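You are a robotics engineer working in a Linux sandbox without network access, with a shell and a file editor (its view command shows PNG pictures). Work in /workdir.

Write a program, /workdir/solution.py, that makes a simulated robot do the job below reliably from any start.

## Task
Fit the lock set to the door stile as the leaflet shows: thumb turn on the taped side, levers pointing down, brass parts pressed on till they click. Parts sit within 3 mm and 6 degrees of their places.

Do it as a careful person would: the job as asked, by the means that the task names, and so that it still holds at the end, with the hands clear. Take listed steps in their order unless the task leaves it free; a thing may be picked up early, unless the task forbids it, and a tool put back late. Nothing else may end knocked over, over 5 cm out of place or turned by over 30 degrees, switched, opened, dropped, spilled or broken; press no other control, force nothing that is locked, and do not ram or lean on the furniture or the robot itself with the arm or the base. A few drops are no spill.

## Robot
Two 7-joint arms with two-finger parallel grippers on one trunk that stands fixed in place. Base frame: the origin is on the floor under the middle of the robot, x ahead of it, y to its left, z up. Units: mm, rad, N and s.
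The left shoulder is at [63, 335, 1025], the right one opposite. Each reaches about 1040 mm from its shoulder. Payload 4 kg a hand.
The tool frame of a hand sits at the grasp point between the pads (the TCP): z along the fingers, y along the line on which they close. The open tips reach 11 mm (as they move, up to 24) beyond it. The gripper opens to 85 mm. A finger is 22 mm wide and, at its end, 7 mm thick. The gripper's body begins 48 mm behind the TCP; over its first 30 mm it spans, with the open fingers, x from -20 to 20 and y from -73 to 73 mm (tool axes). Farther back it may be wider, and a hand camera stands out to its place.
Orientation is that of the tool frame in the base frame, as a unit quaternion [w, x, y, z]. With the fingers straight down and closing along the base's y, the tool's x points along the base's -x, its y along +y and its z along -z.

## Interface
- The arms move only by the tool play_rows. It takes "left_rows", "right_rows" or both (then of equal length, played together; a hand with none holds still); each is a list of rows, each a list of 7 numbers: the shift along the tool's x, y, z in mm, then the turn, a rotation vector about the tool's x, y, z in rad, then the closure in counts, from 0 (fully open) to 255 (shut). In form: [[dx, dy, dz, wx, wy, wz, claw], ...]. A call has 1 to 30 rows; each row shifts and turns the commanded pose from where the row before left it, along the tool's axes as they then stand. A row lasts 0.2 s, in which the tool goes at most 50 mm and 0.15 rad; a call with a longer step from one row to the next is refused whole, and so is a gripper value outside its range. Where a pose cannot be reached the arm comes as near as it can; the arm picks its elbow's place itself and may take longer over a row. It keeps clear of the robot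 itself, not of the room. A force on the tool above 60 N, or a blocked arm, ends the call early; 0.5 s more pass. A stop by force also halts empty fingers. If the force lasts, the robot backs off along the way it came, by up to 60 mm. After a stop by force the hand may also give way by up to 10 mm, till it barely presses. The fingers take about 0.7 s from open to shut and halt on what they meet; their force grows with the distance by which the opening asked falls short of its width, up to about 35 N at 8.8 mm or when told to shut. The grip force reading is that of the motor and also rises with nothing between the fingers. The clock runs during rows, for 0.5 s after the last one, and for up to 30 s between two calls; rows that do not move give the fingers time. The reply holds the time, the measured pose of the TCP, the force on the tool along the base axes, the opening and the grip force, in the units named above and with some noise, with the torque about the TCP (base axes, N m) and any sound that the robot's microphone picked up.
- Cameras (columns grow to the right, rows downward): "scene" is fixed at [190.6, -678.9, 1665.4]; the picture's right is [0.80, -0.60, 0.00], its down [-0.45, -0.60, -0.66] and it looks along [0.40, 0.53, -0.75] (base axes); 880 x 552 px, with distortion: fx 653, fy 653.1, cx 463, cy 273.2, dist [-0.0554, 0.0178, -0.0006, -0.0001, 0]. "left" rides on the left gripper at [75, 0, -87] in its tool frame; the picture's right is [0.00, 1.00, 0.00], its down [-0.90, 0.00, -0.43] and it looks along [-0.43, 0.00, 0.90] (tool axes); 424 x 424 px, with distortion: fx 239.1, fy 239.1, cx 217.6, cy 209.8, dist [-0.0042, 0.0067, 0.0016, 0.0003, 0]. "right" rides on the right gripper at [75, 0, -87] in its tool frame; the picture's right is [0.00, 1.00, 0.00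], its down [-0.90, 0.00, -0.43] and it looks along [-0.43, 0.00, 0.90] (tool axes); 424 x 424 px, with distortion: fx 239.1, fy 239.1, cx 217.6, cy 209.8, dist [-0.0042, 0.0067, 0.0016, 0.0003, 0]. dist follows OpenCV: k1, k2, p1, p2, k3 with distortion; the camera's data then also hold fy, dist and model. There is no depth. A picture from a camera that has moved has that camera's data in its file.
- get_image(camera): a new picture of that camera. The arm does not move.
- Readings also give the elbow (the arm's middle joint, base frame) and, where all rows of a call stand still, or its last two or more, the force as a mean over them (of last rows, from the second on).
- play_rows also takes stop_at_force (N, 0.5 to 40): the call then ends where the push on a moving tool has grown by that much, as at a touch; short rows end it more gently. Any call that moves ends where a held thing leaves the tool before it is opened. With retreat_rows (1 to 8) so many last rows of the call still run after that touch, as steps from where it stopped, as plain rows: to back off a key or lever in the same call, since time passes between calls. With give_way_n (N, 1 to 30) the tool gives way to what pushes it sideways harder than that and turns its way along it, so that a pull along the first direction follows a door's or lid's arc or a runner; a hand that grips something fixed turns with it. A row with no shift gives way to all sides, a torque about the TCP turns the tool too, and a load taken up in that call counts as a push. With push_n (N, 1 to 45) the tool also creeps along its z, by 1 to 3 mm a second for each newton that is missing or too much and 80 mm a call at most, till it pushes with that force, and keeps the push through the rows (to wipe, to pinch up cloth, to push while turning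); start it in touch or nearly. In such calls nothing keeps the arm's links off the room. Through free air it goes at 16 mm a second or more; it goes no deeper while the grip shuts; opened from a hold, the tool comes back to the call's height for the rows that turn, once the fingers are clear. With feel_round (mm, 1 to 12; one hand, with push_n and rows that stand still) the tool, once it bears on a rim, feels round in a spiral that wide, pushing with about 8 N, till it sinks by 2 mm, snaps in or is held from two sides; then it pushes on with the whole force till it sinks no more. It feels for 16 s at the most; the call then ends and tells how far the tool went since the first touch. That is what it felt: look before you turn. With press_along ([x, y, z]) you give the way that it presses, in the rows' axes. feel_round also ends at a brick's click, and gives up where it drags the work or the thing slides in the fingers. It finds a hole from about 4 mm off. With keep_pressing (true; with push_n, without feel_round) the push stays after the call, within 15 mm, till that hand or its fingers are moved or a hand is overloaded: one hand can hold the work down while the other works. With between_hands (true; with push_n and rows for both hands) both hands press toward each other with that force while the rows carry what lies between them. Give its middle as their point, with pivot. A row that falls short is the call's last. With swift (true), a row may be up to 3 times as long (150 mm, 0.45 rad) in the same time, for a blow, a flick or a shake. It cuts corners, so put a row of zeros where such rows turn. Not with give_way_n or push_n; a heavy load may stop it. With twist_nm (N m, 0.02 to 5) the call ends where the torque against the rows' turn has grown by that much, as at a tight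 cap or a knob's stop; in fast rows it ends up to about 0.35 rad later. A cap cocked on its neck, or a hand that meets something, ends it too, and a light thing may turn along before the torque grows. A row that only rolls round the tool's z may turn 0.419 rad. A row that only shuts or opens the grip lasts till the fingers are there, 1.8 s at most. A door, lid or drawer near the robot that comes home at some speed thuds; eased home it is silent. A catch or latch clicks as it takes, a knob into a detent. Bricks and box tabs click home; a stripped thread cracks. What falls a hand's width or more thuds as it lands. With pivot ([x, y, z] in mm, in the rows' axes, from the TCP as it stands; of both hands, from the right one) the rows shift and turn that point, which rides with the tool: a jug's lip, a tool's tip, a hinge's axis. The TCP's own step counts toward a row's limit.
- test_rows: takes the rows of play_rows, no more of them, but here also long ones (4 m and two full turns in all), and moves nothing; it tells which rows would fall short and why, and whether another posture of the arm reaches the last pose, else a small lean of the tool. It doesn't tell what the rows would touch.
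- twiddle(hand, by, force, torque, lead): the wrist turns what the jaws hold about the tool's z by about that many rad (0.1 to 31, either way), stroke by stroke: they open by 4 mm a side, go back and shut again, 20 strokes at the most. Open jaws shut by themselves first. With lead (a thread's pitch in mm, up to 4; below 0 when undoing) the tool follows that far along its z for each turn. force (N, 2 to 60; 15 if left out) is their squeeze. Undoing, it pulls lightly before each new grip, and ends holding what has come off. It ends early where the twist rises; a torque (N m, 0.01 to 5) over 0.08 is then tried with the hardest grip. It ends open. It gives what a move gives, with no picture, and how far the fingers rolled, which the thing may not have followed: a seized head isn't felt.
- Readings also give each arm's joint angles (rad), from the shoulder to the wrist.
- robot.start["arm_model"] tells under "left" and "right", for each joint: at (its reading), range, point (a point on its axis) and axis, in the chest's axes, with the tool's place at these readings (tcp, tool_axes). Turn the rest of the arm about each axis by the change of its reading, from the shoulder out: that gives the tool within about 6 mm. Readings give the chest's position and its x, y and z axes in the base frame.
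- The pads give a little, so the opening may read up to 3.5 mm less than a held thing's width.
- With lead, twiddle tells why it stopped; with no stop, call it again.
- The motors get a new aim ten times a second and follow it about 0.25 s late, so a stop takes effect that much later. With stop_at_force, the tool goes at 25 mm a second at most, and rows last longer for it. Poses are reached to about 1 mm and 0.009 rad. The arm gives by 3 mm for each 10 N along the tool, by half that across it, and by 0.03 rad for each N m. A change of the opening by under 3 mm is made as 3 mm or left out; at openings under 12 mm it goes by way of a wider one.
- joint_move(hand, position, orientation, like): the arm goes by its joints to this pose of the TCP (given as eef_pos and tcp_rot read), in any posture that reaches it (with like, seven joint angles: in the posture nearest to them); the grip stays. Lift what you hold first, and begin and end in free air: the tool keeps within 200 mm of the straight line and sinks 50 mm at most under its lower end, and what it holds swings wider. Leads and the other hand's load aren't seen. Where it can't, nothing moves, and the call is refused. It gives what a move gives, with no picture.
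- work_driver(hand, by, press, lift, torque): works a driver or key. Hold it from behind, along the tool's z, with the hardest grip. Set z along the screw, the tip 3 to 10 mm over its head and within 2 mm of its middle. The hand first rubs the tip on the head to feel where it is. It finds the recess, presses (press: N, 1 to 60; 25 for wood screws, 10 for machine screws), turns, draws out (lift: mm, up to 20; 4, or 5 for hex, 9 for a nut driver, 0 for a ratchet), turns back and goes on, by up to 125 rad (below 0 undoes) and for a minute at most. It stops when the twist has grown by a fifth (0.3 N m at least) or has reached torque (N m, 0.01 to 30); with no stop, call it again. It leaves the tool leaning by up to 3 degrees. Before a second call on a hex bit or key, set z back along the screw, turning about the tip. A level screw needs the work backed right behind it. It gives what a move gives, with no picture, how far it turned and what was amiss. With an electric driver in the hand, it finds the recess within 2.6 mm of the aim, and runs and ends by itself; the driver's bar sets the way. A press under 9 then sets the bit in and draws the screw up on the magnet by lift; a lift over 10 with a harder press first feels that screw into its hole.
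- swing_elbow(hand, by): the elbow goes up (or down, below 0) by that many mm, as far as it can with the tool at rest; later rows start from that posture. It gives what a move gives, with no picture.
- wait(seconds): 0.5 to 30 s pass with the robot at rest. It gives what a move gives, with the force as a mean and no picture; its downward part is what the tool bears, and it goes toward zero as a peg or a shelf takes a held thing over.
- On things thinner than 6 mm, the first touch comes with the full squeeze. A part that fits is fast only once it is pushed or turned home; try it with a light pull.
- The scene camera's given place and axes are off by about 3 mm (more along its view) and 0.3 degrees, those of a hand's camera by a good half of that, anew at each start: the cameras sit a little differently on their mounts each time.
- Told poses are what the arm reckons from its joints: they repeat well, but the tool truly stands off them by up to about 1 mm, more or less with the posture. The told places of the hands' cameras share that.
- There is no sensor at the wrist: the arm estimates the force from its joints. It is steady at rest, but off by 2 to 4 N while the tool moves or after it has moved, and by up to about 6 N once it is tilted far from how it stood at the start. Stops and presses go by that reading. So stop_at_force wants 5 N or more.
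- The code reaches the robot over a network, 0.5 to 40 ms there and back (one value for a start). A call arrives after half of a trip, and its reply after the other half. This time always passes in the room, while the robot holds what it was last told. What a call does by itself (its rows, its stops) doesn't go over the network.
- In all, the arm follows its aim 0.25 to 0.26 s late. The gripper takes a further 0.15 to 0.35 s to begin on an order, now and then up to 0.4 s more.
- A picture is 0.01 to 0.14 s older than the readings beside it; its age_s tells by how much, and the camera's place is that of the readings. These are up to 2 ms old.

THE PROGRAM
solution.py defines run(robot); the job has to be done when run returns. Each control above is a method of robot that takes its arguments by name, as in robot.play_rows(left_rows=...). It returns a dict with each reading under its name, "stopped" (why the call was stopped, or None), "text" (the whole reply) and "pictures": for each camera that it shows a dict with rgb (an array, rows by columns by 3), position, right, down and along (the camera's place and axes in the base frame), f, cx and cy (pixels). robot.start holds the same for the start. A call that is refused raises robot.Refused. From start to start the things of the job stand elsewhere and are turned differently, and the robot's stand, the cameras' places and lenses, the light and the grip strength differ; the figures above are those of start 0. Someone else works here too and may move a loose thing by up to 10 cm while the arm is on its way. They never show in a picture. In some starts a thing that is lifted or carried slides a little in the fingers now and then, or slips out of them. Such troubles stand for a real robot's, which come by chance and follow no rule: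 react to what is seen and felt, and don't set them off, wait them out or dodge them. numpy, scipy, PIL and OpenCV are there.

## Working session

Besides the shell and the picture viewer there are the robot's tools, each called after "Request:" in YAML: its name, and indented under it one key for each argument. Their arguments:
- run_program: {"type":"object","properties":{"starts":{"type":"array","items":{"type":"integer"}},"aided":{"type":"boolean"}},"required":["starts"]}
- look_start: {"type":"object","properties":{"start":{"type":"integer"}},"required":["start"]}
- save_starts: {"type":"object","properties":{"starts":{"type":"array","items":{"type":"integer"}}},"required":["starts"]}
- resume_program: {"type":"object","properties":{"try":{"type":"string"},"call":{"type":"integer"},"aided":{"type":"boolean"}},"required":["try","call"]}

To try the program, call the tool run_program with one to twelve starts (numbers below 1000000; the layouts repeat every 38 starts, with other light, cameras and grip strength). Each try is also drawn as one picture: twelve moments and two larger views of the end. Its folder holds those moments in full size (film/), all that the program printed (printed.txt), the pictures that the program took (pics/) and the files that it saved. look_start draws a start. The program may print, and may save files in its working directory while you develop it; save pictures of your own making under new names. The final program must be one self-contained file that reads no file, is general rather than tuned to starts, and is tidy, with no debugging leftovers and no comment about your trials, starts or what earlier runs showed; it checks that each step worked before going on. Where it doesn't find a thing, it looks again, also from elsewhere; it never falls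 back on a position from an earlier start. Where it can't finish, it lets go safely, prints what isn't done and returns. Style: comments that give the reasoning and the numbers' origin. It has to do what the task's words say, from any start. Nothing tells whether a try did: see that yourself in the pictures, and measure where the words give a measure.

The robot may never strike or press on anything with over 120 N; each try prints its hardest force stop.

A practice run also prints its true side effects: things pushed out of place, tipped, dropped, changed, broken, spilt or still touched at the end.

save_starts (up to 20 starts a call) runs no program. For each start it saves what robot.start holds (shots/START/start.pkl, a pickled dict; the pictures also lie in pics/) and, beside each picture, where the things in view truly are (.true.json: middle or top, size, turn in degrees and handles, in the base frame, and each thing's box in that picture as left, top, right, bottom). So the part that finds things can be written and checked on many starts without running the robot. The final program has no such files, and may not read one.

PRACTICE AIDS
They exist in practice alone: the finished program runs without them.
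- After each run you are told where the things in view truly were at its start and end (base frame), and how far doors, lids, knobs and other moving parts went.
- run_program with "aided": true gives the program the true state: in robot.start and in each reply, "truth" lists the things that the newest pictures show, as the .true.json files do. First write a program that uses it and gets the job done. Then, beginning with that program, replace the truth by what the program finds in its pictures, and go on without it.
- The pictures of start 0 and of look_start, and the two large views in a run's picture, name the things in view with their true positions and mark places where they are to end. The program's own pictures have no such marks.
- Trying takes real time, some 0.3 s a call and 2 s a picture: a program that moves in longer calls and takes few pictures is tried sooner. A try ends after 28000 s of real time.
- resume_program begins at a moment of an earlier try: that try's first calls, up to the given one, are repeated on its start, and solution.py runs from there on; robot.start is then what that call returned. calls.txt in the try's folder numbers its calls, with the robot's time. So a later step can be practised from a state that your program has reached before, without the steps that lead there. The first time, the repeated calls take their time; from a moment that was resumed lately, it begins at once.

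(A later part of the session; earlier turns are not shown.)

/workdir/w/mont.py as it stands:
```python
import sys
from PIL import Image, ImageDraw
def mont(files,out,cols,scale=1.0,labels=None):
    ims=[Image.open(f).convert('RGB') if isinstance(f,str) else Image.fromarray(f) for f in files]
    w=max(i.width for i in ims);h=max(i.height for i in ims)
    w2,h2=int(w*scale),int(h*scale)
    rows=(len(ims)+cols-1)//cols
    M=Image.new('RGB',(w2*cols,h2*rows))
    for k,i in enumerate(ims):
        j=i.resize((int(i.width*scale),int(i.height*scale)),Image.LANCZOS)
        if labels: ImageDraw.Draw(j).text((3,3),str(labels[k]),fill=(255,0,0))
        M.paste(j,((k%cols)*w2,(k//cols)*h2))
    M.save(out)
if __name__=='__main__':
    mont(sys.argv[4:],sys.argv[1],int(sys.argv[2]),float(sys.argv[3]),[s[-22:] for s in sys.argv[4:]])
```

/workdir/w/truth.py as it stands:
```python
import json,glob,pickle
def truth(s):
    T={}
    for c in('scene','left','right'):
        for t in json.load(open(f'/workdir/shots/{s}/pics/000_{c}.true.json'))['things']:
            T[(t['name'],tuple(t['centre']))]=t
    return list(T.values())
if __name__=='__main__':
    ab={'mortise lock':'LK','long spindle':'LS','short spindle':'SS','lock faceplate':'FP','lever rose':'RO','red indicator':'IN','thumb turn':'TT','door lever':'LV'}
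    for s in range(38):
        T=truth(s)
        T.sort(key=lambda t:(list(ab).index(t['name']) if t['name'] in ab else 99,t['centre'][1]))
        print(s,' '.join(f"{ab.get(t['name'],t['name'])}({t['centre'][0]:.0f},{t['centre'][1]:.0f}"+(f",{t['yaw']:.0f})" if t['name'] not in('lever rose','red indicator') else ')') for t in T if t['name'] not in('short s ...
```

```bash
cd /workdir; cat w/drop.py; cat w/log.py; cat w/dev.py | head -120; for s in 593 600; do echo == $s; cat runs/062_start$s/printed.txt | head -40; done
```

```text
# ======== development: lets parts go at random moments, to exercise the recovery ========
_ODDS = {"lock": .6, "long spindle": .35, "short spindle": .35, "faceplate": .55, "indicator": .65, "thumb turn": .75, "rose": .65, "lever": 0}
def _due(arm, p):
    job = _S["job"]
    if "rng" not in _S:
        _S["rng"] = np.random.default_rng(int(job.rig.robot.start["pictures"]["scene"]["rgb"].sum()))
        _S["due"] = {id(q): _S["rng"].uniform() < _ODDS.get(q.kind.name, 0) for q in job.bench.parts}
    part = next((q for q in job.bench.parts if q.arm is arm), None)
    if part and len(arm.load) and _S["due"][id(part)] and _S["rng"].uniform() < p:
        _S["due"][id(part)] = False
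        return True
def _drop(arm):
    L("DROP at", arm.at[:3, 3] - _S["job"].bench.stile[:3, 3])
    arm.load = np.zeros((0, 4)); arm.open_to(arm.width + 14); arm.rest(); arm.open_to(0)
    raise Trouble("it was dropped on purpose")
_swing = Arm.swing
def _swing2(self, T, joints, splits=3):
    if splits == 3 and _due(self, .55):
        q = self.joints + _S["rng"].uniform(.15, 1) * (joints - self.joints)
        _swing(self, self.chain(q)[2][0], q); _drop(self)
    return _swing(self, T, joints, splits)
Arm.swing = _swing2
_feed = Job.feed
def _feed2(self, part, place, height):
    if _due(part.arm, 1): _drop(part.arm)
    return _feed(self, part, place, height)
Job.feed = _feed2
_adv = Job.advance
class _TooLong(Exception): pass
def _adv2(self, part, step, planner):
    if self.rig.reading["time"] - _S["t0"] > 520 and part.arm is None: raise _TooLong()
    return _adv(self, part, step, planner)
Job.advance = _adv2
_do = Job.do
def _do2(self, step):
    part = self.parts[step]; _S["t0"] = self.rig.reading["time"]
    if step.kind == "lever" or _S["t0"] > 1650: part.done = part.clicked = True; return
    try: _do(self, step)
    except (Trouble, _TooLong) as e:
        print("FAILED", step.title, e)
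        if "spindle" in step.kind or step.kind == "lock": raise Trouble("cannot go on")
        part.done = part.clicked = True
Job.do = _do2


# ======== development logging (never part of the final program) ========
import time as _time, pickle as _pickle, traceback as _tb, builtins as _b
np.set_printoptions(precision=1, suppress=True, linewidth=200)
_LOG = open("log.txt", "w"); _S = {"n": 0, "depth": 0, "rig": None, "pics": [], "job": None}
def L(*a):
    r = _S["rig"]
    _b.print("%4d %5.0f %s" % (_S["n"], r.reading["time"] if r else 0, " " * _S["depth"]) + " ".join(str(x) for x in a), file=_LOG, flush=True)
def print(*a):
    L("PRINT", *a); _b.print("[%d]" % _S["n"], *a)
def _d(D): return "%s %s" % (D[:3, 3], rotvec(D) / DEG)
def _wrap(cls, name, before=None, after=None):
    f = getattr(cls, name)
    def g(*a, **k):
        if before: L(name, before(*a, **k))
        _S["depth"] += 1
        try: r = f(*a, **k)
        finally: _S["depth"] -= 1
        if after: L(name, "->", after(r, *a, **k))
        return r
    setattr(cls, name, g)
_order = Rig.order
def _order2(self, arm, control, **a):
    _S["rig"] = self; _S["n"] += 1
    try: return _order(self, arm, control, **a)
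    except self.robot.Refused as e: _S["n"] -= 1; L("REFUSED", str(e)[:40], arm.name, np.round(arm.joints,2).tolist(), np.round(a.get("like", 0),2).tolist(), np.round(arm.other.joints,2).tolist()); raise
    finally:
        r = self.reading
        if r.get("truth"): _S["truth"] = r["truth"]
        if r.get("heard") or (r.get("stopped") and "as was asked" not in r["stopped"]): L("#", arm.name, control, r.get("heard"), r.get("stopped"))
        if "feel_round" in a: L("#", [l for l in r["text"].split("\n") if not l.startswith(("left_", "right_", "chest", "time", "stops so"))])
Rig.order = _order2
_picture = Rig.picture
def _picture2(self, c):
    _S["rig"] = self; _S["n"] += 1; r = self.robot.get_image(camera=c); _S["truth"] = r.get("truth"); return r["pictures"][c]
Rig.picture = _picture2
_view = Arm.view
def _view2(self, p):
    v = _view(self, p); job = _S["job"]; v.n = len(_S["pics"])
    _S["pics"].append(dict(n=_S["n"], arm=self.name, frame=v.frame, tool=v.screens[0][1], width=self.width, stile=job.bench.stile, truth=_S.get("truth"),
        parts=[(q.kind.name, q.at, q.held if q.arm is self else None, q.place) for q in job.bench.parts]))
    _pickle.dump(_S["pics"], open("views.pkl", "wb")); return v
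Arm.view = _view2
def _truth(part):
    t = [q for q in (_S.get("truth") or []) if isinstance(q, dict) and q.get("name", "").endswith(part.kind.name)]
    return [(q["centre"], q["yaw"], q["tilt"]) for q in t]
def _grip(p): return "%s w%.0f #%d" % (p.arm.name, p.grip.width, p.kind.grips.index(p.grip)) if p.arm else "-"
_wrap(Job, "do", lambda s, st: "======== " + st.title + " cpu %.0f" % _time.process_time())
_wrap(Bench, "survey", None, lambda r, s: "%s leaflet %s " % (_d(s.stile), None if s.leaflet is None else s.leaflet[:2, 3]) + " ".join("%s%s" % (p.kind.name, None if p.at is None else p.spot[:2, 3]) for p in s.parts))
_wrap(Bench, "find", lambda s, p: p.last, lambda r, s, p: (p.spot[:2, 3], (p.kind.lies + p.kind.falls).index(p.lie), _truth(p)))
_wrap(Bench, "refresh", None, lambda r, s, v, p, anew: ("pic%d" % v.n, None if p.at is None else (p.spot[:3, 3], round(yaw_of(p.spot) / DEG)), _truth(p)))
_wrap(Bench, "gauge", None, lambda r, s, p, v: (len(v), p.at[:3, 3], round(np.arcsin(p.at[2, 2]) / DEG, 1), _truth(p)))
_sighting = Bench.sighting
def _sighting2(self, kind, lie, chart, spot, twins):
    r = _sighting(self, kind, lie, chart, spot, twins)
    if r[1] > 0.2 or _S["depth"] > 2: L("sight", kind.name, (kind.lies + kind.falls + [lie]).index(lie), r[0][:2, 3], "%.2f" % r[1])
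    return r
Bench.sighting = _sighting2
_wrap(Planner, "pick", None, lambda r, s, at: r and "%.1f %s #%d z%s" % (r[0], r[1].name, s.kind.grips.index(r[2]), r[3][:3, 2]))
_wrap(Job, "pick", lambda s, p, pl: "", lambda r, s, p, pl: _grip(p))
_wrap(Job, "grasp", None, lambda r, s, p, arm, g, at: "width %.1f F%s off %s" % (arm.width, arm.force, _d(p.held @ g.T)))
_C={'lock':(0,0,-30),'faceplate':(0,0,-1.5),'long spindle':(0,0,0),'short spindle':(0,0,0),'indicator':(0,0,10.5),'thumb turn':(0,0,18.2),'rose':(0,0,5),'lever':(-45,0,29)}
_S["cases"]=[]
def _case(**k): _S["cases"].append(k); _pickle.dump(_S["cases"], open("cases.pkl", "wb"))
def _near(part, p):
    t = _truth(part); return min(t, key=lambda t: np.linalg.norm(t[0] - p)) if t else None
_hp = held_pose
def held_pose(part, view, tool, slack, screens):
    r = _hp(part, view, tool, slack, screens); held = inv(tool) @ r; c = _C[part.kind.name]; t = _near(part, apply(r, c))
    _case(f="held", pic=view.n, kind=part.kind.name, width=part.grip.width, armw=part.arm.width, held=part.held, tool=tool, at=part.arm.at, slack=slack, stile=screens[0][1] if screens else None, truth=t, out=held, nominal=inv(part.grip.T))
    L("held_pose pic%d w%.1f off %s %s" % (view.n, part.arm.width, _d(held @ part.grip.T), _S["fits"]), "" if t is None else "err %s tilt %s/%.0f" % (apply(inv(part.arm.at), t[0]) - apply(held, c), t[2], np.arccos(np.clip(r[2, 2], -1, 1)) / DEG))
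    return r
_so = stands_out
def stands_out(bench, part):
    r = "lost"
    try: r = _so(bench, part); return r
    finally:
        t = _near(part, part.last); n = len(_S["pics"]) - 1
        _case(f="out", pic=n, kind=part.kind.name, place=part.place, truth=t, out=r, hands=[(a.name, a.at, a.width) for a in bench.rig.arms])
        L("stands_out pic%d %s %s %s" % (n, r if r == "lost" else round(r, 1), _S["fits"], t))
_si = stile_in
def stile_in(bench, views, screens=()):
    r = _si(bench, views, screens); L("sight stile pic%d %s %s" % (views[-1].n, _d(r), _S["fits"][-1])); return r
_wrap(Job, "centre_spindle", lambda s, p, pl: _state(p.arm), lambda r, s, p, pl: _state(p.arm))
for _n in ("hand_over", "set_down", "back_up", "secure", "recover"): _wrap(Job, _n, lambda *a: "")
def _ins(s, p, st, goal): _S["goal"] = (s, p, goal); return _grip(p)
_wrap(Job, "insert", _ins)
_lu = Job.line_up
def _lu2(s, p, goal): _S["place"] = _lu(s, p, goal); return _S["place"]
Job.line_up = _lu2
def _state(arm):
    s, p, goal = _S.get("goal") or (None, None, None)
    if p is None or p.arm is not arm or "place" not in _S: return "%s at %s F%s w%.1f" % (arm.name, arm.at[:3, 3], arm.force - arm.idle_force, arm.width)
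    G = _S["place"]
    sp = [(q["name"][0], q["centre"][1]) for q in (_S.get("truth") or []) if isinstance(q, dict) and "spindle" in q["name"] and abs(q["centre"][2] - 863) < 3]
    return "%s F%s w%.1f %s" % (_d(inv(G) @ arm.at @ p.held), (arm.force - arm.idle_force) @ G[:3, :3], arm.width, sp)
_wrap(Arm, "creep", None, lambda r, arm, *a: "%s %s" % (r, _state(arm)))
_wrap(Arm, "push", None, lambda r, arm, way, f: "%s %s" % (f, _state(arm)))
_wrap(Arm, "rub", None, lambda r, arm, way, f, **k: "%s %s %s" % (f, k or "", _state(arm)))
_wrap(Arm, "tare", None, lambda r, arm: "%s %s" % (arm.idle_force, _state(arm)))
_wrap(Arm, "travel", None, lambda r, arm, T, then=(), ask=True: "%s %s q%s" % (arm.name, T[:3, 3].round(), arm.joints))
_fit = fit
def fit(*a, **k):
    r = _fit(*a, **k); _S["fits"] = (_S.get("fits") or [])[-1:] + [round(r[1], 2)]; return r
_init = Job.__init__
def _init2(self, robot): _S["job"] = self; _init(self, robot); _S["rig"] = self.rig
Job.__init__ = _init2
_run = run
def run(robot):
    try: _run(robot)
    except Exception: L(_tb.format_exc()); _b.print(_tb.format_exc()[-600:])
    L("END", [(q["name"], q["centre"]) for q in _S.get("truth") or []])
    _b.print("time", _S["rig"].reading["time"], "calls", _S["n"], "cpu %.0f" % _time.process_time())
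import sys,glob,json,pickle,os
sys.path.insert(0,'/workdir/w')
for _f in sorted(glob.glob('/workdir/src/[a-y]_*.py')): exec(compile(open(_f).read(),_f,'exec'))
from mont import mont
from vt import loadpic,save,grid
def qpose(p,q): return pose(p,Rotation.from_quat([q[1],q[2],q[3],q[0]]).as_matrix())
def overlay(view,items,S=3,crop=None,gamma=1.0,screens=()):
    im=cv2.resize(np.clip(view.rgb,0,255),None,fx=S,fy=S,interpolation=cv2.INTER_CUBIC)
    im=(255*(np.clip(im,0,255)/255)**gamma).astype(np.uint8); allp=[]
    for model,T in items:
        tr=Trace(view,model,T,3,screens)
        if not tr.count: continue
        m,w,_=tr.match(T,0.8); allp.append(tr.pixels)
        for u,ww in zip(tr.pixels,w):
            cv2.circle(im,tuple(np.round(((u+.5)*S-.5)*16).astype(int)),14,(0,255,0) if ww>0.4 else (255,0,0),-1,cv2.LINE_AA,4)
    if crop is not None and allp:
        p=np.vstack(allp); lo=np.maximum(p.min(0)-crop,0)*S; hi=(p.max(0)+crop)*S
        im=im[int(lo[1]):int(hi[1]),int(lo[0]):int(hi[0])]
    return np.ascontiguousarray(im)
def fitshape(build,p0,obs,slack,iters=(4,3,2,1.3,1,0.8,0.8),psig=3.0):
    """obs: list of [T,[views]]; fits shape params shared and poses"""
    p=np.array(p0,float); starts=[o[0].copy() for o in obs]
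    st=1/np.maximum(np.multiply(slack,[1,1,1,DEG,DEG,DEG]),1e-6)**2
    for w in iters:
      for rep in range(2):
        n=len(p); H=np.eye(n)/psig**2; g=(np.array(p0)-p)/psig**2; blocks=[]
        for o,s0 in zip(obs,starts):
            T=o[0]; off=inv(s0)@T
            A=np.diag(st); b=-st*np.r_[off[:3,3],rotvec(off)]; C=np.zeros((6,n))
            for v in o[1]:
                tr=Trace(v,build(p),T,np.ceil(2*w+1))
                if not tr.count: continue
                miss,wt,sl=tr.match(T,w); sl=sl@T[:3,:3]; J=np.hstack([sl,np.cross(tr.local,sl)]); wt=wt/(1.5*w)**2
                eye=apply(inv(T),v.eye); step=3.0*np.linalg.norm(eye)/v.focal[0]
                P0=np.vstack([e[0] for s in build(p) if s.drawn for e in s.edges(eye,step)])
                from scipy.spatial import cKDTree
                idx=cKDTree(P0).query(tr.local)[1]; Jp=np.zeros((tr.count,n))
                for k in range(n):
                    for eps in (1e-4,-1e-4):
                        q=p.copy(); q[k]+=eps
                        P1=np.vstack([e[0] for s in build(q) if s.drawn for e in s.edges(eye,step)])
                        if len(P1)==len(P0): Jp[:,k]=(((P1-P0)[idx]/eps)*sl).sum(1); break
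                A+=J.T@(wt[:,None]*J); b+=J.T@(wt*miss); C+=J.T@(wt[:,None]*Jp); H+=Jp.T@(wt[:,None]*Jp); g+=Jp.T@(wt*miss)
            Ai=np.linalg.inv(A); H-=C.T@Ai@C; g-=C.T@Ai@b; blocks.append((Ai,b,C))
        dp=np.linalg.solve(H,g); p+=dp
        for o,(Ai,b,C) in zip(obs,blocks):
            s=Ai@(b-C@dp); o[0]=o[0]@shift(*s[:3])@turn(s[3:])
    return p,np.sqrt(np.diag(np.linalg.inv(H)))
np.set_printoptions(precision=2,suppress=True,linewidth=160)
def calib(pic):
    v=View(pic,MOUNT); T=scan(OPEN_HAND,np.eye(4),[v],spread(4,4,6,0.5)); T,sc=fit(OPEN_HAND,T,[v],[1.5,1.5,2,.15,.15,.15],reach=2.5)
    return inv(T)@MOUNT,sc
class Run:
    def __init__(s,name):
        s.dir=glob.glob(f'/workdir/runs/{name}*')[0]; s.fix={}; s.mount={}; s.told={}
        st=int(s.dir.split('start')[-1])
        f=f'/workdir/shots/{st}/start.pkl'
        d=pickle.load(open(f,'rb'))
        for h in('left','right'):
            s.told[h]=inv(qpose(d[h+'_eef_pos'],d[h+'_tcp_rot']))@View(d['pictures'][h]).frame
            s.mount[h],sc=calib(d['pictures'][h])
    def files(s,h): return sorted(glob.glob(f'{s.dir}/pics/*_{h}.png'))
    def view(s,n,h,width=85):
        pic=loadpic(f'{s.dir}/pics/{n:03d}_{h}.png' if isinstance(n,int) else n)
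        if h=='scene': return View(pic)
        tool=View(pic).frame@inv(s.told[h]); v=View(pic,tool@s.mount[h],[(hand_shape(width),tool)]); v.tool=tool
        return v
def ortho(v,T,xr,yr,res):
    xs=np.arange(xr[0],xr[1],res); ys=np.arange(yr[0],yr[1],res)
    P=apply(T,np.stack([*np.meshgrid(xs,ys),np.zeros((len(ys),len(xs)))],-1))
    uv=v.project(P).astype(np.float32)
    return grid(np.clip(cv2.remap(v.rgb,uv[...,0],uv[...,1],cv2.INTER_CUBIC),0,255).astype(np.uint8),xr,yr,res)
class Fake:
    class Refused(Exception): pass
    def __init__(s,st=0): s.start=pickle.load(open(f'/workdir/shots/{st}/start.pkl','rb'))
def setj(arm,q):
    T=arm.chain(q)[2][0]; r=arm.rig.reading; x,y,z,w=Rotation.from_matrix(T[:3,:3]).as_quat()
    r[arm.name+'_joint angles']=list(q); r[arm.name+'_eef_pos']=list(T[:3,3]); r[arm.name+'_tcp_rot']=[w,x,y,z]; arm.aimed=T
def survey(run):
    S,vs=pickle.load(open(run+'/views.pkl','rb')); fs=sorted(glob.glob(run+'/pics/*.png'))
    fs=[f for n in('scene','left','right') for f in fs if f.endswith(f'000_{n}.png')]+[f for f in fs if '/000_' not in f]
    out=[]
    for f,d in zip(fs,vs):
        v=View(loadpic(f),d['frame'],[(hand_shape(85),d['tool'])] if d['tool'] is not None else []); out.append(v)
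    return S,out
from truth import truth
def truepose(t):
    c=t['centre']; a=t['yaw']*DEG; n=t['name']
    if n=='mortise lock': return shift(c[0],c[1],829)@turn(Z,a+np.pi/2)
    if n=='lock faceplate': return shift(c[0],c[1],763)@turn(Z,a+np.pi/2)
    if 'spindle' in n: return aim(c,turn(Z,a)[:3,0],Z)
    return shift(c[0],c[1],740)@turn(Z,a)
SURVEYS=sorted(glob.glob('/workdir/runs/018_start*'),key=lambda r:int(r.split('start')[-1])%38)
KINDS=make_kinds()
class Log:
    """views of a logged run: Log('019',1)[6] -> View with .d (logged state)"""
    def __init__(s,run,st):
        s.dir=f'/workdir/runs/{run}_start{st}'; s.d=pickle.load(open(s.dir+'/views.pkl','rb'))
        fs={h:sorted(glob.glob(f'{s.dir}/pics/*_{h}.png'),key=lambda f:int(f.split('/')[-1].split('_')[0])) for h in('left','right')}
        for d in s.d: d['file']=fs[d['arm']].pop(0) if fs[d['arm']] else None
    def __len__(s): return len(s.d)
    def __getitem__(s,i):
        d=s.d[i]; v=View(loadpic(d['file']),d['frame'],[(hand_shape(d['width']),d['tool'])]); v.d=d; v.tool=d['tool']; return v
def items(v):
    out=[]
    for n,at,held,place in v.d['parts']:
        T=at if at is not None else v.d['stile']@place if place is not None else v.tool@held if held is not None else None
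        if T is not None: out.append((KINDS[n].model,T))
    return out
def tile(ims,cols,size=None):
    if size: ims=[cv2.resize(i,(size,size),interpolation=cv2.INTER_AREA) for i in ims]
    h=max(i.shape[0] for i in ims); w=max(i.shape[1] for i in ims)
    ims=[np.pad(i,((0,h-i.shape[0]),(0,w-i.shape[1]),(0,0))) for i in ims]
    while len(ims)%cols: ims.append(ims[0]*0)
    save(np.vstack([np.hstack(ims[i:i+cols]) for i in range(0,len(ims),cols)]))
== 593
[41] lock: it was dropped on purpose
[60] lock: it isn't where it was seen
[82] lock: it isn't where it was seen
[88] lock: no hand can get at it
[94] lock: it isn't where it was seen
[127] lock: it isn't where it was seen
[192] FAILED lock 
[192] Stopped: cannot go on
[193] Not done: lock, long spindle, short spindle, faceplate, indicator, thumb turn, right rose, left rose, right lever, left lever
time 622.1 calls 193 cpu 281
== 600
[83] long spindle: it was dropped on purpose
[264] faceplate: it was dropped on purpose
[336] faceplate: it wasn't found
[336] FAILED faceplate the faceplate couldn't be fitted
[363] indicator: it was dropped on purpose
[375] indicator: it isn't where it was seen
[385] indicator: it isn't where it was seen
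[395] indicator: it isn't where it was seen
[573] thumb turn: it was dropped on purpose
[662] right rose: it was dropped on purpose
[855] The lock set is fitted.
time 1537.6 calls 855 cpu 233
```

```bash
cd /workdir; grep -v "sight\|travel" runs/062_start593/log.txt | cut -c1-220 | sed -n 1,60p; echo; grep -v "sight\|travel" runs/062_start600/log.txt | awk '$1>=250 && $1<=400' | cut -c1-220 | head -90
```

```text
   7    18 survey -> [ 571.6 -100.6  919.3] [ 0.  -0.1  0.1] leaflet [ 803.5 -369.8] lock[683.2 205.7] long spindle[ 577.2 -467.3] short spindle[ 517.5 -472.7] faceplate[ 637.2 -462.9] indicator[468.3 335.6] thumb turn[ 
   7    18 do ======== lock cpu 28
   7    18  pick 
   7    18   pick -> 1.0 left #11 z[ 0.5 -0.2 -0.8]
  11    50   refresh -> ('pic4', (array([682.9, 206.4, 740.2]), -21), [([682.0, 206.0, 799.0], -111.0, 0)])
  15    54   refresh -> ('pic5', (array([682.5, 206.6, 740.2]), -21), [([682.0, 206.0, 799.0], -111.0, 0)])
  17    59   creep -> False left at [710.7 195.7 856.2] F[ 0.4  0.5 -0.4] w21.7
  20    62   grasp -> width 9.9 F[ 0.8  0.5 -0.4] off [-0.3  0.   0.1] [ 0. -0.  0.]
  22    66  pick -> left w10 #11
  22    66  insert left w10 #11
  33    82   held_pose pic8 w9.9 off [-2.1  0.2  1.1] [-0.   5.2 -0. ] [0.66, 0.77] err [-0.6 -0.4  0.6] tilt 5/5
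  38    86   held_pose pic10 w9.9 off [-1.6  0.2  1.8] [0.  5.3 0. ] [0.65, 0.65] err [-0.4 -0.3 -0.3] tilt 0/0
  38    86   DROP at [ 29.8   1.5 118. ]
  41    90  PRINT lock: it was dropped on purpose
  41    90  recover 
  45    94  find [ 601.6  -99.  1037.3]
  56   127  find -> (array([ 656.4, -349.8]), 0, [([571.0, -100.0, 887.0], -90.0, 0)])
  56   127  pick 
  56   127   pick -> 1.0 right #11 z[-0.   0.6 -0.8]
  60   149   refresh -> ('pic14', None, [([571.0, -100.0, 887.0], -90.0, 0)])
  60   149  PRINT lock: it isn't where it was seen
  60   149  recover 
  60   149  find [ 656.4 -349.8  739.9]
  63   159  find -> (array([ 548.9, -468.9]), 2, [([571.0, -100.0, 887.0], -90.0, 0)])
  63   159  pick 
  63   159   pick -> 9.4 right #65 z[ 0.   0.1 -1. ]
  66   173   refresh -> ('pic16', (array([ 609.2, -470.8,  743.6]), 94), [([571.0, -100.0, 887.0], -90.0, 0)])
  66   173  pick -> -
  66   173  pick 
  66   173   pick -> 9.3 right #27 z[ 0.1 -0.  -1. ]
  69   191   refresh -> ('pic17', (array([ 552.3, -460.9,  742.4]), 95), [([571.0, -100.0, 887.0], -90.0, 0)])
  69   191  pick -> -
  69   191  pick 
  69   191   pick -> 9.4 right #64 z[ 0.   0.1 -1. ]
  72   199   refresh -> ('pic18', (array([ 551.9, -461.3,  742.6]), -86), [([571.0, -100.0, 887.0], -90.0, 0)])
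  72   199  pick -> -
  72   199  pick 
  72   199   pick -> 9.4 right #41 z[-0.   0.1 -1. ]
  75   215   refresh -> ('pic19', (array([ 552.3, -476.3,  744.2]), 95), [([571.0, -100.0, 887.0], -90.0, 0)])
  75   215  pick -> -
  75   215  pick 
  75   215   pick -> 9.4 right #66 z[-0.   0.2 -1. ]
  78   231   refresh -> ('pic20', (array([ 551.1, -465.6,  737.9]), 94), [([571.0, -100.0, 887.0], -90.0, 0)])
  82   241   refresh -> ('pic21', None, [([571.0, -100.0, 887.0], -90.0, 0)])
  82   241  PRINT lock: it isn't where it was seen
  82   241  recover 
  84   248  find [ 551.1 -465.6  737.9]
  88   252  find -> (array([ 547.3, -470.9]), 3, [([571.0, -100.0, 887.0], -90.0, 0)])
  88   252  pick 
  88   252   pick -> None
  88   252  PRINT lock: no hand can get at it
  88   252  recover 
  88   252  find [ 547.3 -470.9  725. ]
  91   259  find -> (array([ 610.5, -469.4]), 3, [([571.0, -100.0, 887.0], -90.0, 0)])
  91   259  pick 
  91   259   pick -> 9.4 right #40 z[ 0.1  0.  -1. ]
  94   272   refresh -> ('pic24', None, [([571.0, -100.0, 887.0], -90.0, 0)])
  94   272  PRINT lock: it isn't where it was seen
  94   272  recover 
  94   272  find [ 610.5 -469.4  752.3]

 256   425   held_pose pic37 w23.9 off [ 0.2  0.  -0.6] [ 0.   0.2 -0. ] [0.57, 0.55] err [-1.6 -0.6  0. ] tilt 0/0
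 261   428   held_pose pic39 w23.9 off [-0.3 -0.  -0.4] [-0.   0.2  0. ] [0.6, 0.6] err [-1.4 -1.4 -0.5] tilt 0/0
 261   428   DROP at [41.7 -1.5 42.9]
 264   432  PRINT faceplate: it was dropped on purpose
 264   432  recover 
 268   436  find [612.6 -50.4 962.8]
 336   608  PRINT faceplate: it wasn't found
 336   608  recover 
 336   608 PRINT FAILED faceplate the faceplate couldn't be fitted
 336   608 do ======== indicator cpu 115
 336   608  pick 
 336   608   pick -> 0.7 left #3 z[-0.2  0.  -1. ]
 340   621   refresh -> ('pic61', (array([450.7, 119.2, 739.6]), 0), [([451.0, 117.0, 750.0], -28.0, 0)])
 344   626   refresh -> ('pic62', (array([451.3, 119.5, 740.4]), 10), [([451.0, 117.0, 750.0], -28.0, 0)])
 346   630   creep -> False left at [452.7 118.7 776. ] F[ 1.2 -2.   5.2] w36.0
 357   640   grasp -> width 24.5 F[ 0.4 -1.2  0.8] off [-0.1  0.   0.3] [0.  0.1 0. ]
 359   644  pick -> left w24 #3
 359   644  insert left w24 #3
 360   649    DROP at [-68.8 137.4 -62.9]
 363   653  PRINT indicator: it was dropped on purpose
 363   653  recover 
 366   656  find [502.2  88.5 857.1]
 370   660  find -> (array([531.9,  73.1]), 1, [([532.0, 73.0, 750.0], -96.0, 0)])
 370   660  pick 
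 370   660   pick -> 8.0 right #41 z[ 0.7  0.  -0.7]
 375   688   refresh -> ('pic64', None, [([532.0, 73.0, 750.0], -96.0, 0)])
 375   688  PRINT indicator: it isn't where it was seen
 375   688  recover 
 375   688  find [531.9  73.1 739.9]
 380   706  find -> (array([532.3,  72.8]), 1, [([532.0, 73.0, 750.0], -96.0, 0)])
 380   706  pick 
 380   706   pick -> 8.0 right #56 z[ 0.7 -0.  -0.7]
 385   724   refresh -> ('pic66', None, [([532.0, 73.0, 750.0], -96.0, 0)])
 385   724  PRINT indicator: it isn't where it was seen
 385   724  recover 
 385   724  find [532.3  72.8 739.9]
 390   741  find -> (array([532.2,  72.6]), 1, [([532.0, 73.0, 750.0], -96.0, 0)])
 390   741  pick 
 390   741   pick -> 8.8 right #18 z[ 0.  0. -1.]
 395   764   refresh -> ('pic68', None, [([532.0, 73.0, 750.0], -96.0, 0)])
 395   764  PRINT indicator: it isn't where it was seen
 395   764  recover 
 395   764  find [532.2  72.6 739.9]
```

```bash
cd /workdir; cat src/f_find.py
```

```text
# ---------------------------------------------------------------------------
# Finding.  Colour tells roughly where a thing may lie, its edges tell exactly.
# ---------------------------------------------------------------------------

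def ramp(values, low, high):
    """0 at `low`, 1 at `high`."""
    return np.clip((values - low) / (high - low), 0, 1)


def level_grid(xs, ys, z):
    return np.stack([*np.meshgrid(xs, ys), np.full((len(ys), len(xs)), float(z))], -1)


def spaced(points, count):
    """Some of the points, each as far as can be from those before it."""
    chosen, far = [], -np.linalg.norm(points - points.mean(0), axis=1)
    for _ in range(count):
        chosen.append(points[far.argmax()])
        away = np.linalg.norm(points - chosen[-1], axis=1)
        far = away if len(chosen) == 1 else np.minimum(far, away)
    return np.array(chosen)


def edge_points(model):
    return np.vstack([points for solid in model for points, _ in solid.edges(1e3 * (X + Y + Z), 3.0)])


def tints(rgb):
    """Warmth (red over blue) and yellowness (green over both); shade hardly changes them."""
    red, green, blue = np.moveaxis(np.log(rgb + 10), -1, 0)
    blue = np.where(rgb[..., 2] > 248, np.maximum(blue, 2 * green - red), blue)  # glare cuts blue off first
    return np.stack([red - blue, 2 * green - red - blue], -1)


def on_bench(stile, points, margin):
    """Which points lie over the bench, at least `margin` from its edges."""
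    level = apply(inv(stile), points)[..., :2]
    return np.all((level > BENCH.low[:2] + margin) & (level < BENCH.high[:2] - margin), axis=-1)


class Chart:
    """A view laid flat on the bench, with what its colours say.

    Against the blue bench, steel has a warmth of 0.15 to 0.3, the more the bluer the bench comes
    out, and wood at least 0.2 above that.  Yellowness is 0 for steel, 0.07 for wood, up to 0.5 for
    brass and under -0.15 for red.  The maps hold 1 for yes, -1 for no and 0 where the bench isn't seen.
    """

    CELL = 2.0

    def __init__(self, view, stile, screens):
        self.view, self.screens = view, screens
        self.corner = stile[:2, 3] - (500, 800)
        points = level_grid(*(self.corner[i] + np.arange(0, size, self.CELL) for i, size in enumerate((1100, 1600))), BENCH_Z)
        self.seen = on_bench(stile, points, 5)
        self.seen[self.seen] = view.sees(points[self.seen], screens)
        tint = tints(view.colours(view.project(points)))
        shown = tint[self.seen] if self.seen.any() else np.zeros((1, 2))
        bench = np.median(shown[shown[:, 0] <= np.percentile(shown[:, 0], 10) + 0.06], axis=0)
        warmth, yellow = np.moveaxis(tint - bench, -1, 0)
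        steel = np.clip(0.11 - 0.5 * bench[0], 0.15, 0.3)
        thing = ramp(warmth, 0.32 * steel, 0.7 * steel)
        wood = ramp(warmth - steel, 0.12, 0.25) * ramp(np.abs(yellow - 0.09 * warmth), 0.2, 0.1)
        shares = {"thing": thing, "metal": thing * (1 - wood), "red": ramp(yellow, -0.05, -0.15)}
        self.maps = {name: ((2 * share - 1) * self.seen).astype(np.float32) for name, share in shares.items()}
        # Places to search: every 3 mm, as a spindle is 6 mm wide.
        places = level_grid(*(self.corner[i] + np.arange(0, size, 3.0) for i, size in enumerate((1100, 1600))), BENCH_Z)
        self.places = places[on_bench(stile, places, 0)]

    def read(self, name, points):
        eye = self.view.eye
        stretch = (eye[2] - BENCH_Z) / np.maximum(eye[2] - points[..., 2:], 1)
        cells = np.rint((eye[:2] + (points[..., :2] - eye[:2]) * stretch - self.corner) / self.CELL).astype(int)
        rows, columns = self.seen.shape
        return self.maps[name][np.clip(cells[..., 1], 0, rows - 1), np.clip(cells[..., 0], 0, columns - 1)]


class Lie:
    """One way for a model to lie: its pose T over a spot on the bench, and probes in and round it.

    Its outline from above repeats `repeats` times in a turn (0: it is round); `twins` are the
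    turns (degrees) among which its edges then decide.  `stand` is the height of the wooden thing
    that bears it, if any, and `wood` the share of its surround which that fills; `askew` is by how
    many mm and degrees something may prop it up.
    """

    def __init__(self, model, T, repeats=1, twins=(0,), stand=0.0, wood=0.0, askew=0.1):
        self.model, self.T, self.twins = posed(model, T), T, twins
        self.stand, self.wood, self.askew = stand, wood, askew
        self.colour = "metal" if stand else "thing"
        corners = edge_points(self.model)
        low, high = corners.min(0) - 12, corners.max(0) + 12
        points = level_grid(np.arange(low[0], high[0]), np.arange(low[1], high[1]), 0)
        overhead = 1e6 * Z
        covered = hidden(self.model, np.eye(4), overhead, points - Z)
        for z in np.arange(max(low[2], 0), high[2], 3.0):
            points[hidden(self.model, np.eye(4), overhead, points * (1, 1, 0) + z * Z), 2] = z
        inward = ndimage.distance_transform_edt(covered)
        outward, nearest = ndimage.distance_transform_edt(~covered, return_indices=True)
        points[..., 2] = points[..., 2][tuple(nearest)]
        self.inner = spaced(points[(inward >= 3) & (inward <= 5)], 40)
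        # Brass throws a coloured halo on the bench, so the outer probes keep well off it.
        self.outer = spaced(points[np.abs(outward - (7 if stand else 10)) <= 1], 40)
        # Neighbouring turns differ by 5 mm at the far end.
        step = 5 / np.linalg.norm(self.inner[:, :2], axis=1).max()
        self.yaws = np.arange(0, 2 * np.pi / repeats, step) if repeats else [0.0]
        self.slide = max(8, 0.2 * np.ptp(corners[:, 0]))  # a long thing's place is least sure along it

    def likeness(self, chart, places, yaw):
        """-1 to 1 for each place: the colour is found within the outline and not round it.

        Up to a third of the probes may be out of sight without loss.
        """
        inner, outer = (chart.read(self.colour, places[:, None] + apply(turn(Z, yaw), probes))
                        for probes in (self.inner, self.outer))
        inner, outer = (values.mean(1) / np.maximum((values != 0).mean(1), 2 / 3) for values in (inner, outer))
        return (inner - outer) / 2

    def guesses(self, chart, count):
        """The likeliest spots (poses on the bench)."""
        places = chart.places
        scores, yaws = np.zeros(len(places)), np.zeros(len(places))
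        for yaw in self.yaws:
            probes = apply(turn(Z, yaw), self.inner[:4])
            keep = np.flatnonzero(chart.read(self.colour, places + probes[0]) > 0.3)
            keep = keep[chart.read(self.colour, places[keep, None] + probes).mean(1) > 0.2]
            score = self.likeness(chart, places[keep], yaw)
            better = score > scores[keep]
            scores[keep[better]], yaws[keep[better]] = score[better], yaw
        for _ in range(count):
            best = scores.argmax()
            if scores[best] < 0.35:
                return
            yield pose(places[best]) @ turn(Z, yaws[best])
            scores[np.linalg.norm(places - places[best], axis=1) < 25] = 0

    def centred(self, chart, spot):
        """The middle of the nearby spots that fit the colours best; highlights don't mislead this."""
        places = spot[:3, 3] + spread(self.slide, 8, 0, 1.0)[:, :3, 3] @ spot[:3, :3].T
        yaws = yaw_of(spot) + (self.yaws[1] * np.linspace(-1.5, 1.5, 7) if len(self.yaws) > 1 else np.zeros(1))
        scores = np.array([self.likeness(chart, places, yaw) for yaw in yaws])
        weights = np.exp((scores - scores.max()) / 0.03)
        place = np.average(places, 0, weights.sum(0))
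        return pose((*place[:2], BENCH_Z)) @ turn(Z, np.average(yaws, 0, weights.sum(1)))

    def measure(self, chart, spot, twins):
        """Refine a spot; returns it with a score from 0 to 1, for edges and colour."""
        spot, found = self.centred(chart, spot), []
        step = 10 * DEG if len(self.yaws) == 1 else 1 * DEG
        changes = spread(2, 2, 0, 1.0, [turn(Z, a * step) for a in (0, -1, 1)])
        for twin in twins:
            T = scan(self.model, spot @ turn(Z, twin * DEG), [chart.view], changes, chart.screens)
            # One view tells height and tilt poorly, so they are left free only if it doesn't fit as it is.
            for askew in sorted({0.1, self.askew}):
                slack = (2, 2, max(askew, 0.7), askew, askew, 5)
                found.append(fit(self.model, T, [chart.view], slack, max(askew, 3.0), chart.screens))
                if found[-1][1] > 0.78:
                    break
        spot, share = max(found, key=lambda item: item[1])
        return spot, share * self.likeness(chart, spot[None, :3, 3], yaw_of(spot))[0]

    def odds(self, chart, spot):
        """A weight that decides between like lies on and off a stand, by the wood seen round the spot."""
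        probes = apply(spot, self.outer * (1, 1, 0) + self.stand * Z)
        wood = np.mean(chart.read("thing", probes) - chart.read("metal", probes)) / 2
        return 0.6 + min(0.6 * wood / self.wood, 0.6) if self.stand else 1.0

    def shown(self, chart, spot):
        """The share of the thing that the chart would show at a spot."""
        return np.mean(chart.read("thing", apply(spot, self.inner)) != 0)


def stile_guesses(view):
    """Places where the level of the stile's top shows a dark slot between two light wooden rims."""
    points = level_grid(np.arange(200, 1100, 2.0), np.arange(-600, 600, 2.0), STILE_TOP)
    rgb = view.colours(view.project(points))
    light = np.log(rgb[..., 0] + 20)
    rim = cv2.blur(light, (100, 3))
    merit = np.minimum(np.roll(rim, 8, 0), np.roll(rim, -8, 0)) - cv2.blur(light, (50, 4))
    merit *= cv2.blur(view.sees(points).astype(np.float32), (100, 20)) > 0.5
    merit *= cv2.blur(tints(rgb)[..., 0], (100, 20)) > 0.03
    for _ in range(2):
        i, j = np.unravel_index(merit.argmax(), merit.shape)
        merit[max(i - 15, 0):i + 15, max(j - 40, 0):j + 40] = 0
        yield pose(points[i, j])


def find_stile(views):
    """The stile's pose and the share of its outline that lies on edges."""
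    changes = spread(24, 6, 0, 2, [turn(Z, a * DEG) for a in (0, -2, 2, -4, 4)])
    return max((fit(STILE, scan(STILE, T, [view], changes), views, (3, 3, 0.3, 0.05, 0.05, 3), reach=4)
                for view in views for T in stile_guesses(view)), key=lambda found: found[1])


def taped_side(views, stile):
    """The face (1: left, -1: right) from which the blue tape laps onto the top; wood is warmer by 0.5 or more."""
    probes = apply(stile, [level_grid((-116, -111, -106), side * np.array([10, 13, 16]), 0).reshape(-1, 3) for side in (1, -1)])
    for view in views:
        left, right = np.median(tints(view.colours(view.project(probes)))[..., 0], axis=1)
        if view.sees(probes).all() and abs(left - right) > 0.25:
            return 1 if left < right else -1
    raise Trouble("the tape wasn't found")


def find_leaflet(charts, stile):
    """The leaflet's pose, or None: paper lies just within its lower and side edges, bench just outside."""
    along, up = np.linspace(-200, 200, 17), np.linspace(20, 200, 6)
    inner = apply(SHEET_FRAME, [(0, y, 12) for y in along] + [(0, s * 200, z) for s in (1, -1) for z in up])
    outer = apply(SHEET_FRAME, [(0, y, -12) for y in along] + [(0, s * 226, z) for s in (1, -1) for z in up])
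    places = apply(stile, level_grid(np.arange(0, 400, 8), np.arange(-520, 520, 8), -180).reshape(-1, 3))
    best = 0.6, None
    for yaw in np.arange(-30, 31, 3) * DEG:
        score = 0
        for chart in charts:
            paper, bench = (chart.read("thing", places[:, None] + apply(turn(Z, yaw), probes)) for probes in (inner, outer))
            score += ((paper > 0.5) & (bench < -0.5)).mean(1) - 0.5 * (paper < -0.5).mean(1)
        best = max(best, (score.max(), pose(places[score.argmax()]) @ turn(Z, yaw)), key=lambda item: item[0])
    if best[1] is None:
        return None
    views, screens = [chart.view for chart in charts], charts[0].screens
    T = scan(LEAFLET, best[1], views, spread(12, 12, 0, 2, [turn(Z, a * DEG) for a in (0, -1, 1, -2, 2)]), screens)
    return fit(LEAFLET, T, views, (4, 4, 0.5, 0.1, 1, 1), 3.0, screens)[0]
```

```bash
cd /workdir; awk '$1>=370 && $1<=420' runs/062_start600/log.txt | grep -v travel | cut -c1-200 | head -70; echo; cat runs/062_start602/printed.txt | head -50
```

```text
 370   660   sight indicator 0 [532.3  72.8] 0.60
 370   660   sight indicator 1 [531.9  73.1] 0.67
 370   660   sight indicator 1 [ 382.3 -113.4] 0.27
 370   660   sight indicator 1 [594.8 186.7] 0.22
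 370   660   sight indicator 2 [538.4  77.6] 0.45
 370   660   sight indicator 2 [ 390.2 -108.2] 0.30
 370   660  find -> (array([531.9,  73.1]), 1, [([532.0, 73.0, 750.0], -96.0, 0)])
 370   660  pick 
 370   660   pick -> 8.0 right #41 z[ 0.7  0.  -0.7]
 375   688    sight indicator 1 [534.7  75.1] 0.20
 375   688    sight rose 0 [599.  186.2] 0.49
 375   688    sight lever 0 [602.3  75.5] 0.24
 375   688    sight indicator 0 [516.2  72.4] 0.00
 375   688    sight indicator 0 [575.8 174.5] 0.00
 375   688    sight indicator 0 [602.3 300.8] 0.00
 375   688    sight indicator 0 [554.8  78.6] 0.00
 375   688    sight indicator 1 [506.6  74.9] 0.21
 375   688    sight indicator 1 [559.2 168.2] 0.14
 375   688    sight indicator 1 [577.3 282.9] 0.09
 375   688    sight indicator 1 [582.7 181.6] 0.22
 375   688    sight indicator 2 [509.7  70.9] 0.15
 375   688    sight indicator 2 [562.1 168.8] 0.16
 375   688    sight indicator 2 [587.8 290.4] 0.12
 375   688    sight indicator 2 [582.3  93.7] 0.14
 375   688    sight lever 0 [935.4 229.8] 0.02
 375   688    sight lever 0 [936.3  77.2] 0.03
 375   688    sight lever 0 [936.5 -21.8] 0.04
 375   688    sight lever 0 [936.4  99.5] 0.03
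 375   688    sight lever 1 [909.6 412.6] 0.06
 375   688    sight lever 1 [552.6  68.2] 0.17
 375   688    sight lever 1 [909.6 434.2] 0.06
 375   688    sight lever 1 [907.6 495.4] 0.02
 375   688   refresh -> ('pic64', None, [([532.0, 73.0, 750.0], -96.0, 0)])
 375   688  PRINT indicator: it isn't where it was seen
 375   688  recover 
 375   688  find [531.9  73.1 739.9]
 380   706   sight indicator 0 [532.4  72.6] 0.56
 380   706   sight indicator 1 [532.3  72.8] 0.66
 380   706   sight indicator 1 [ 381.9 -114.9] 0.37
 380   706   sight indicator 1 [595.7 180.7] 0.25
 380   706   sight indicator 2 [ 367.9 -110.9] 0.23
 380   706   sight indicator 2 [538.6  78.3] 0.48
 380   706   sight indicator 2 [523.7  71.5] 0.43
 380   706  find -> (array([532.3,  72.8]), 1, [([532.0, 73.0, 750.0], -96.0, 0)])
 380   706  pick 
 380   706   pick -> 8.0 right #56 z[ 0.7 -0.  -0.7]
 385   724    sight indicator 1 [533.7  77.9] 0.19
 385   724    sight rose 0 [598.5 186.2] 0.50
 385   724    sight lever 0 [602.   75.4] 0.23
 385   724    sight indicator 0 [516.   72.9] 0.00
 385   724    sight indicator 0 [575.9 174.3] 0.00
 385   724    sight indicator 0 [602.1 300.1] 0.00
 385   724    sight indicator 0 [608.3 191.3] 0.00
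 385   724    sight indicator 1 [506.3  74.9] 0.21
 385   724    sight indicator 1 [559.8 171.9] 0.18
 385   724    sight indicator 1 [581.7 181.1] 0.21
 385   724    sight indicator 1 [575.  281.3] 0.09
 385   724    sight indicator 2 [509.6  71.1] 0.15
 385   724    sight indicator 2 [561.8 168.9] 0.15
 385   724    sight indicator 2 [587.8 290.2] 0.11
 385   724    sight indicator 2 [580.  94.] 0.15
 385   724    sight lever 0 [936.3  64.3] 0.05
 385   724    sight lever 0 [935.9 -16.4] 0.05
 385   724    sight lever 0 [935.6 233. ] 0.03
 385   724    sight lever 0 [936.1  10.6] 0.04
 385   724    sight lever 1 [910.8 413. ] 0.06
 385   724    sight lever 1 [547.8  67.5] 0.18
 385   724    sight lever 1 [908.  497.6] 0.02
 385   724    sight lever 1 [910.2 437.8] 0.06
 385   724   refresh -> ('pic66', None, [([532.0, 73.0, 750.0], -96.0, 0)])

[40] lock: it was dropped on purpose
[179] long spindle: it was dropped on purpose
[288] faceplate: it was dropped on purpose
[298] faceplate: no hand can get at it
[353] faceplate: it isn't where it was seen
[408] faceplate: it isn't where it was seen
[462] faceplate: it isn't where it was seen
[512] FAILED faceplate 
[575] indicator: it was dropped on purpose
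[594] indicator: it isn't where it was seen
[604] indicator: it isn't where it was seen
[610] indicator: it isn't where it was seen
[690] indicator: it isn't where it was seen
[707] indicator: it isn't where it was seen
[719] indicator: it isn't where it was seen
[727] FAILED indicator 
[731] thumb turn: it isn't where it was seen
[787] thumb turn: it isn't where it was seen
[833] thumb turn: it isn't where it was seen
[889] thumb turn: no hand can get at it
[929] FAILED thumb turn 
[931] The lock set is fitted.
time 2188.5 calls 931 cpu 580
```

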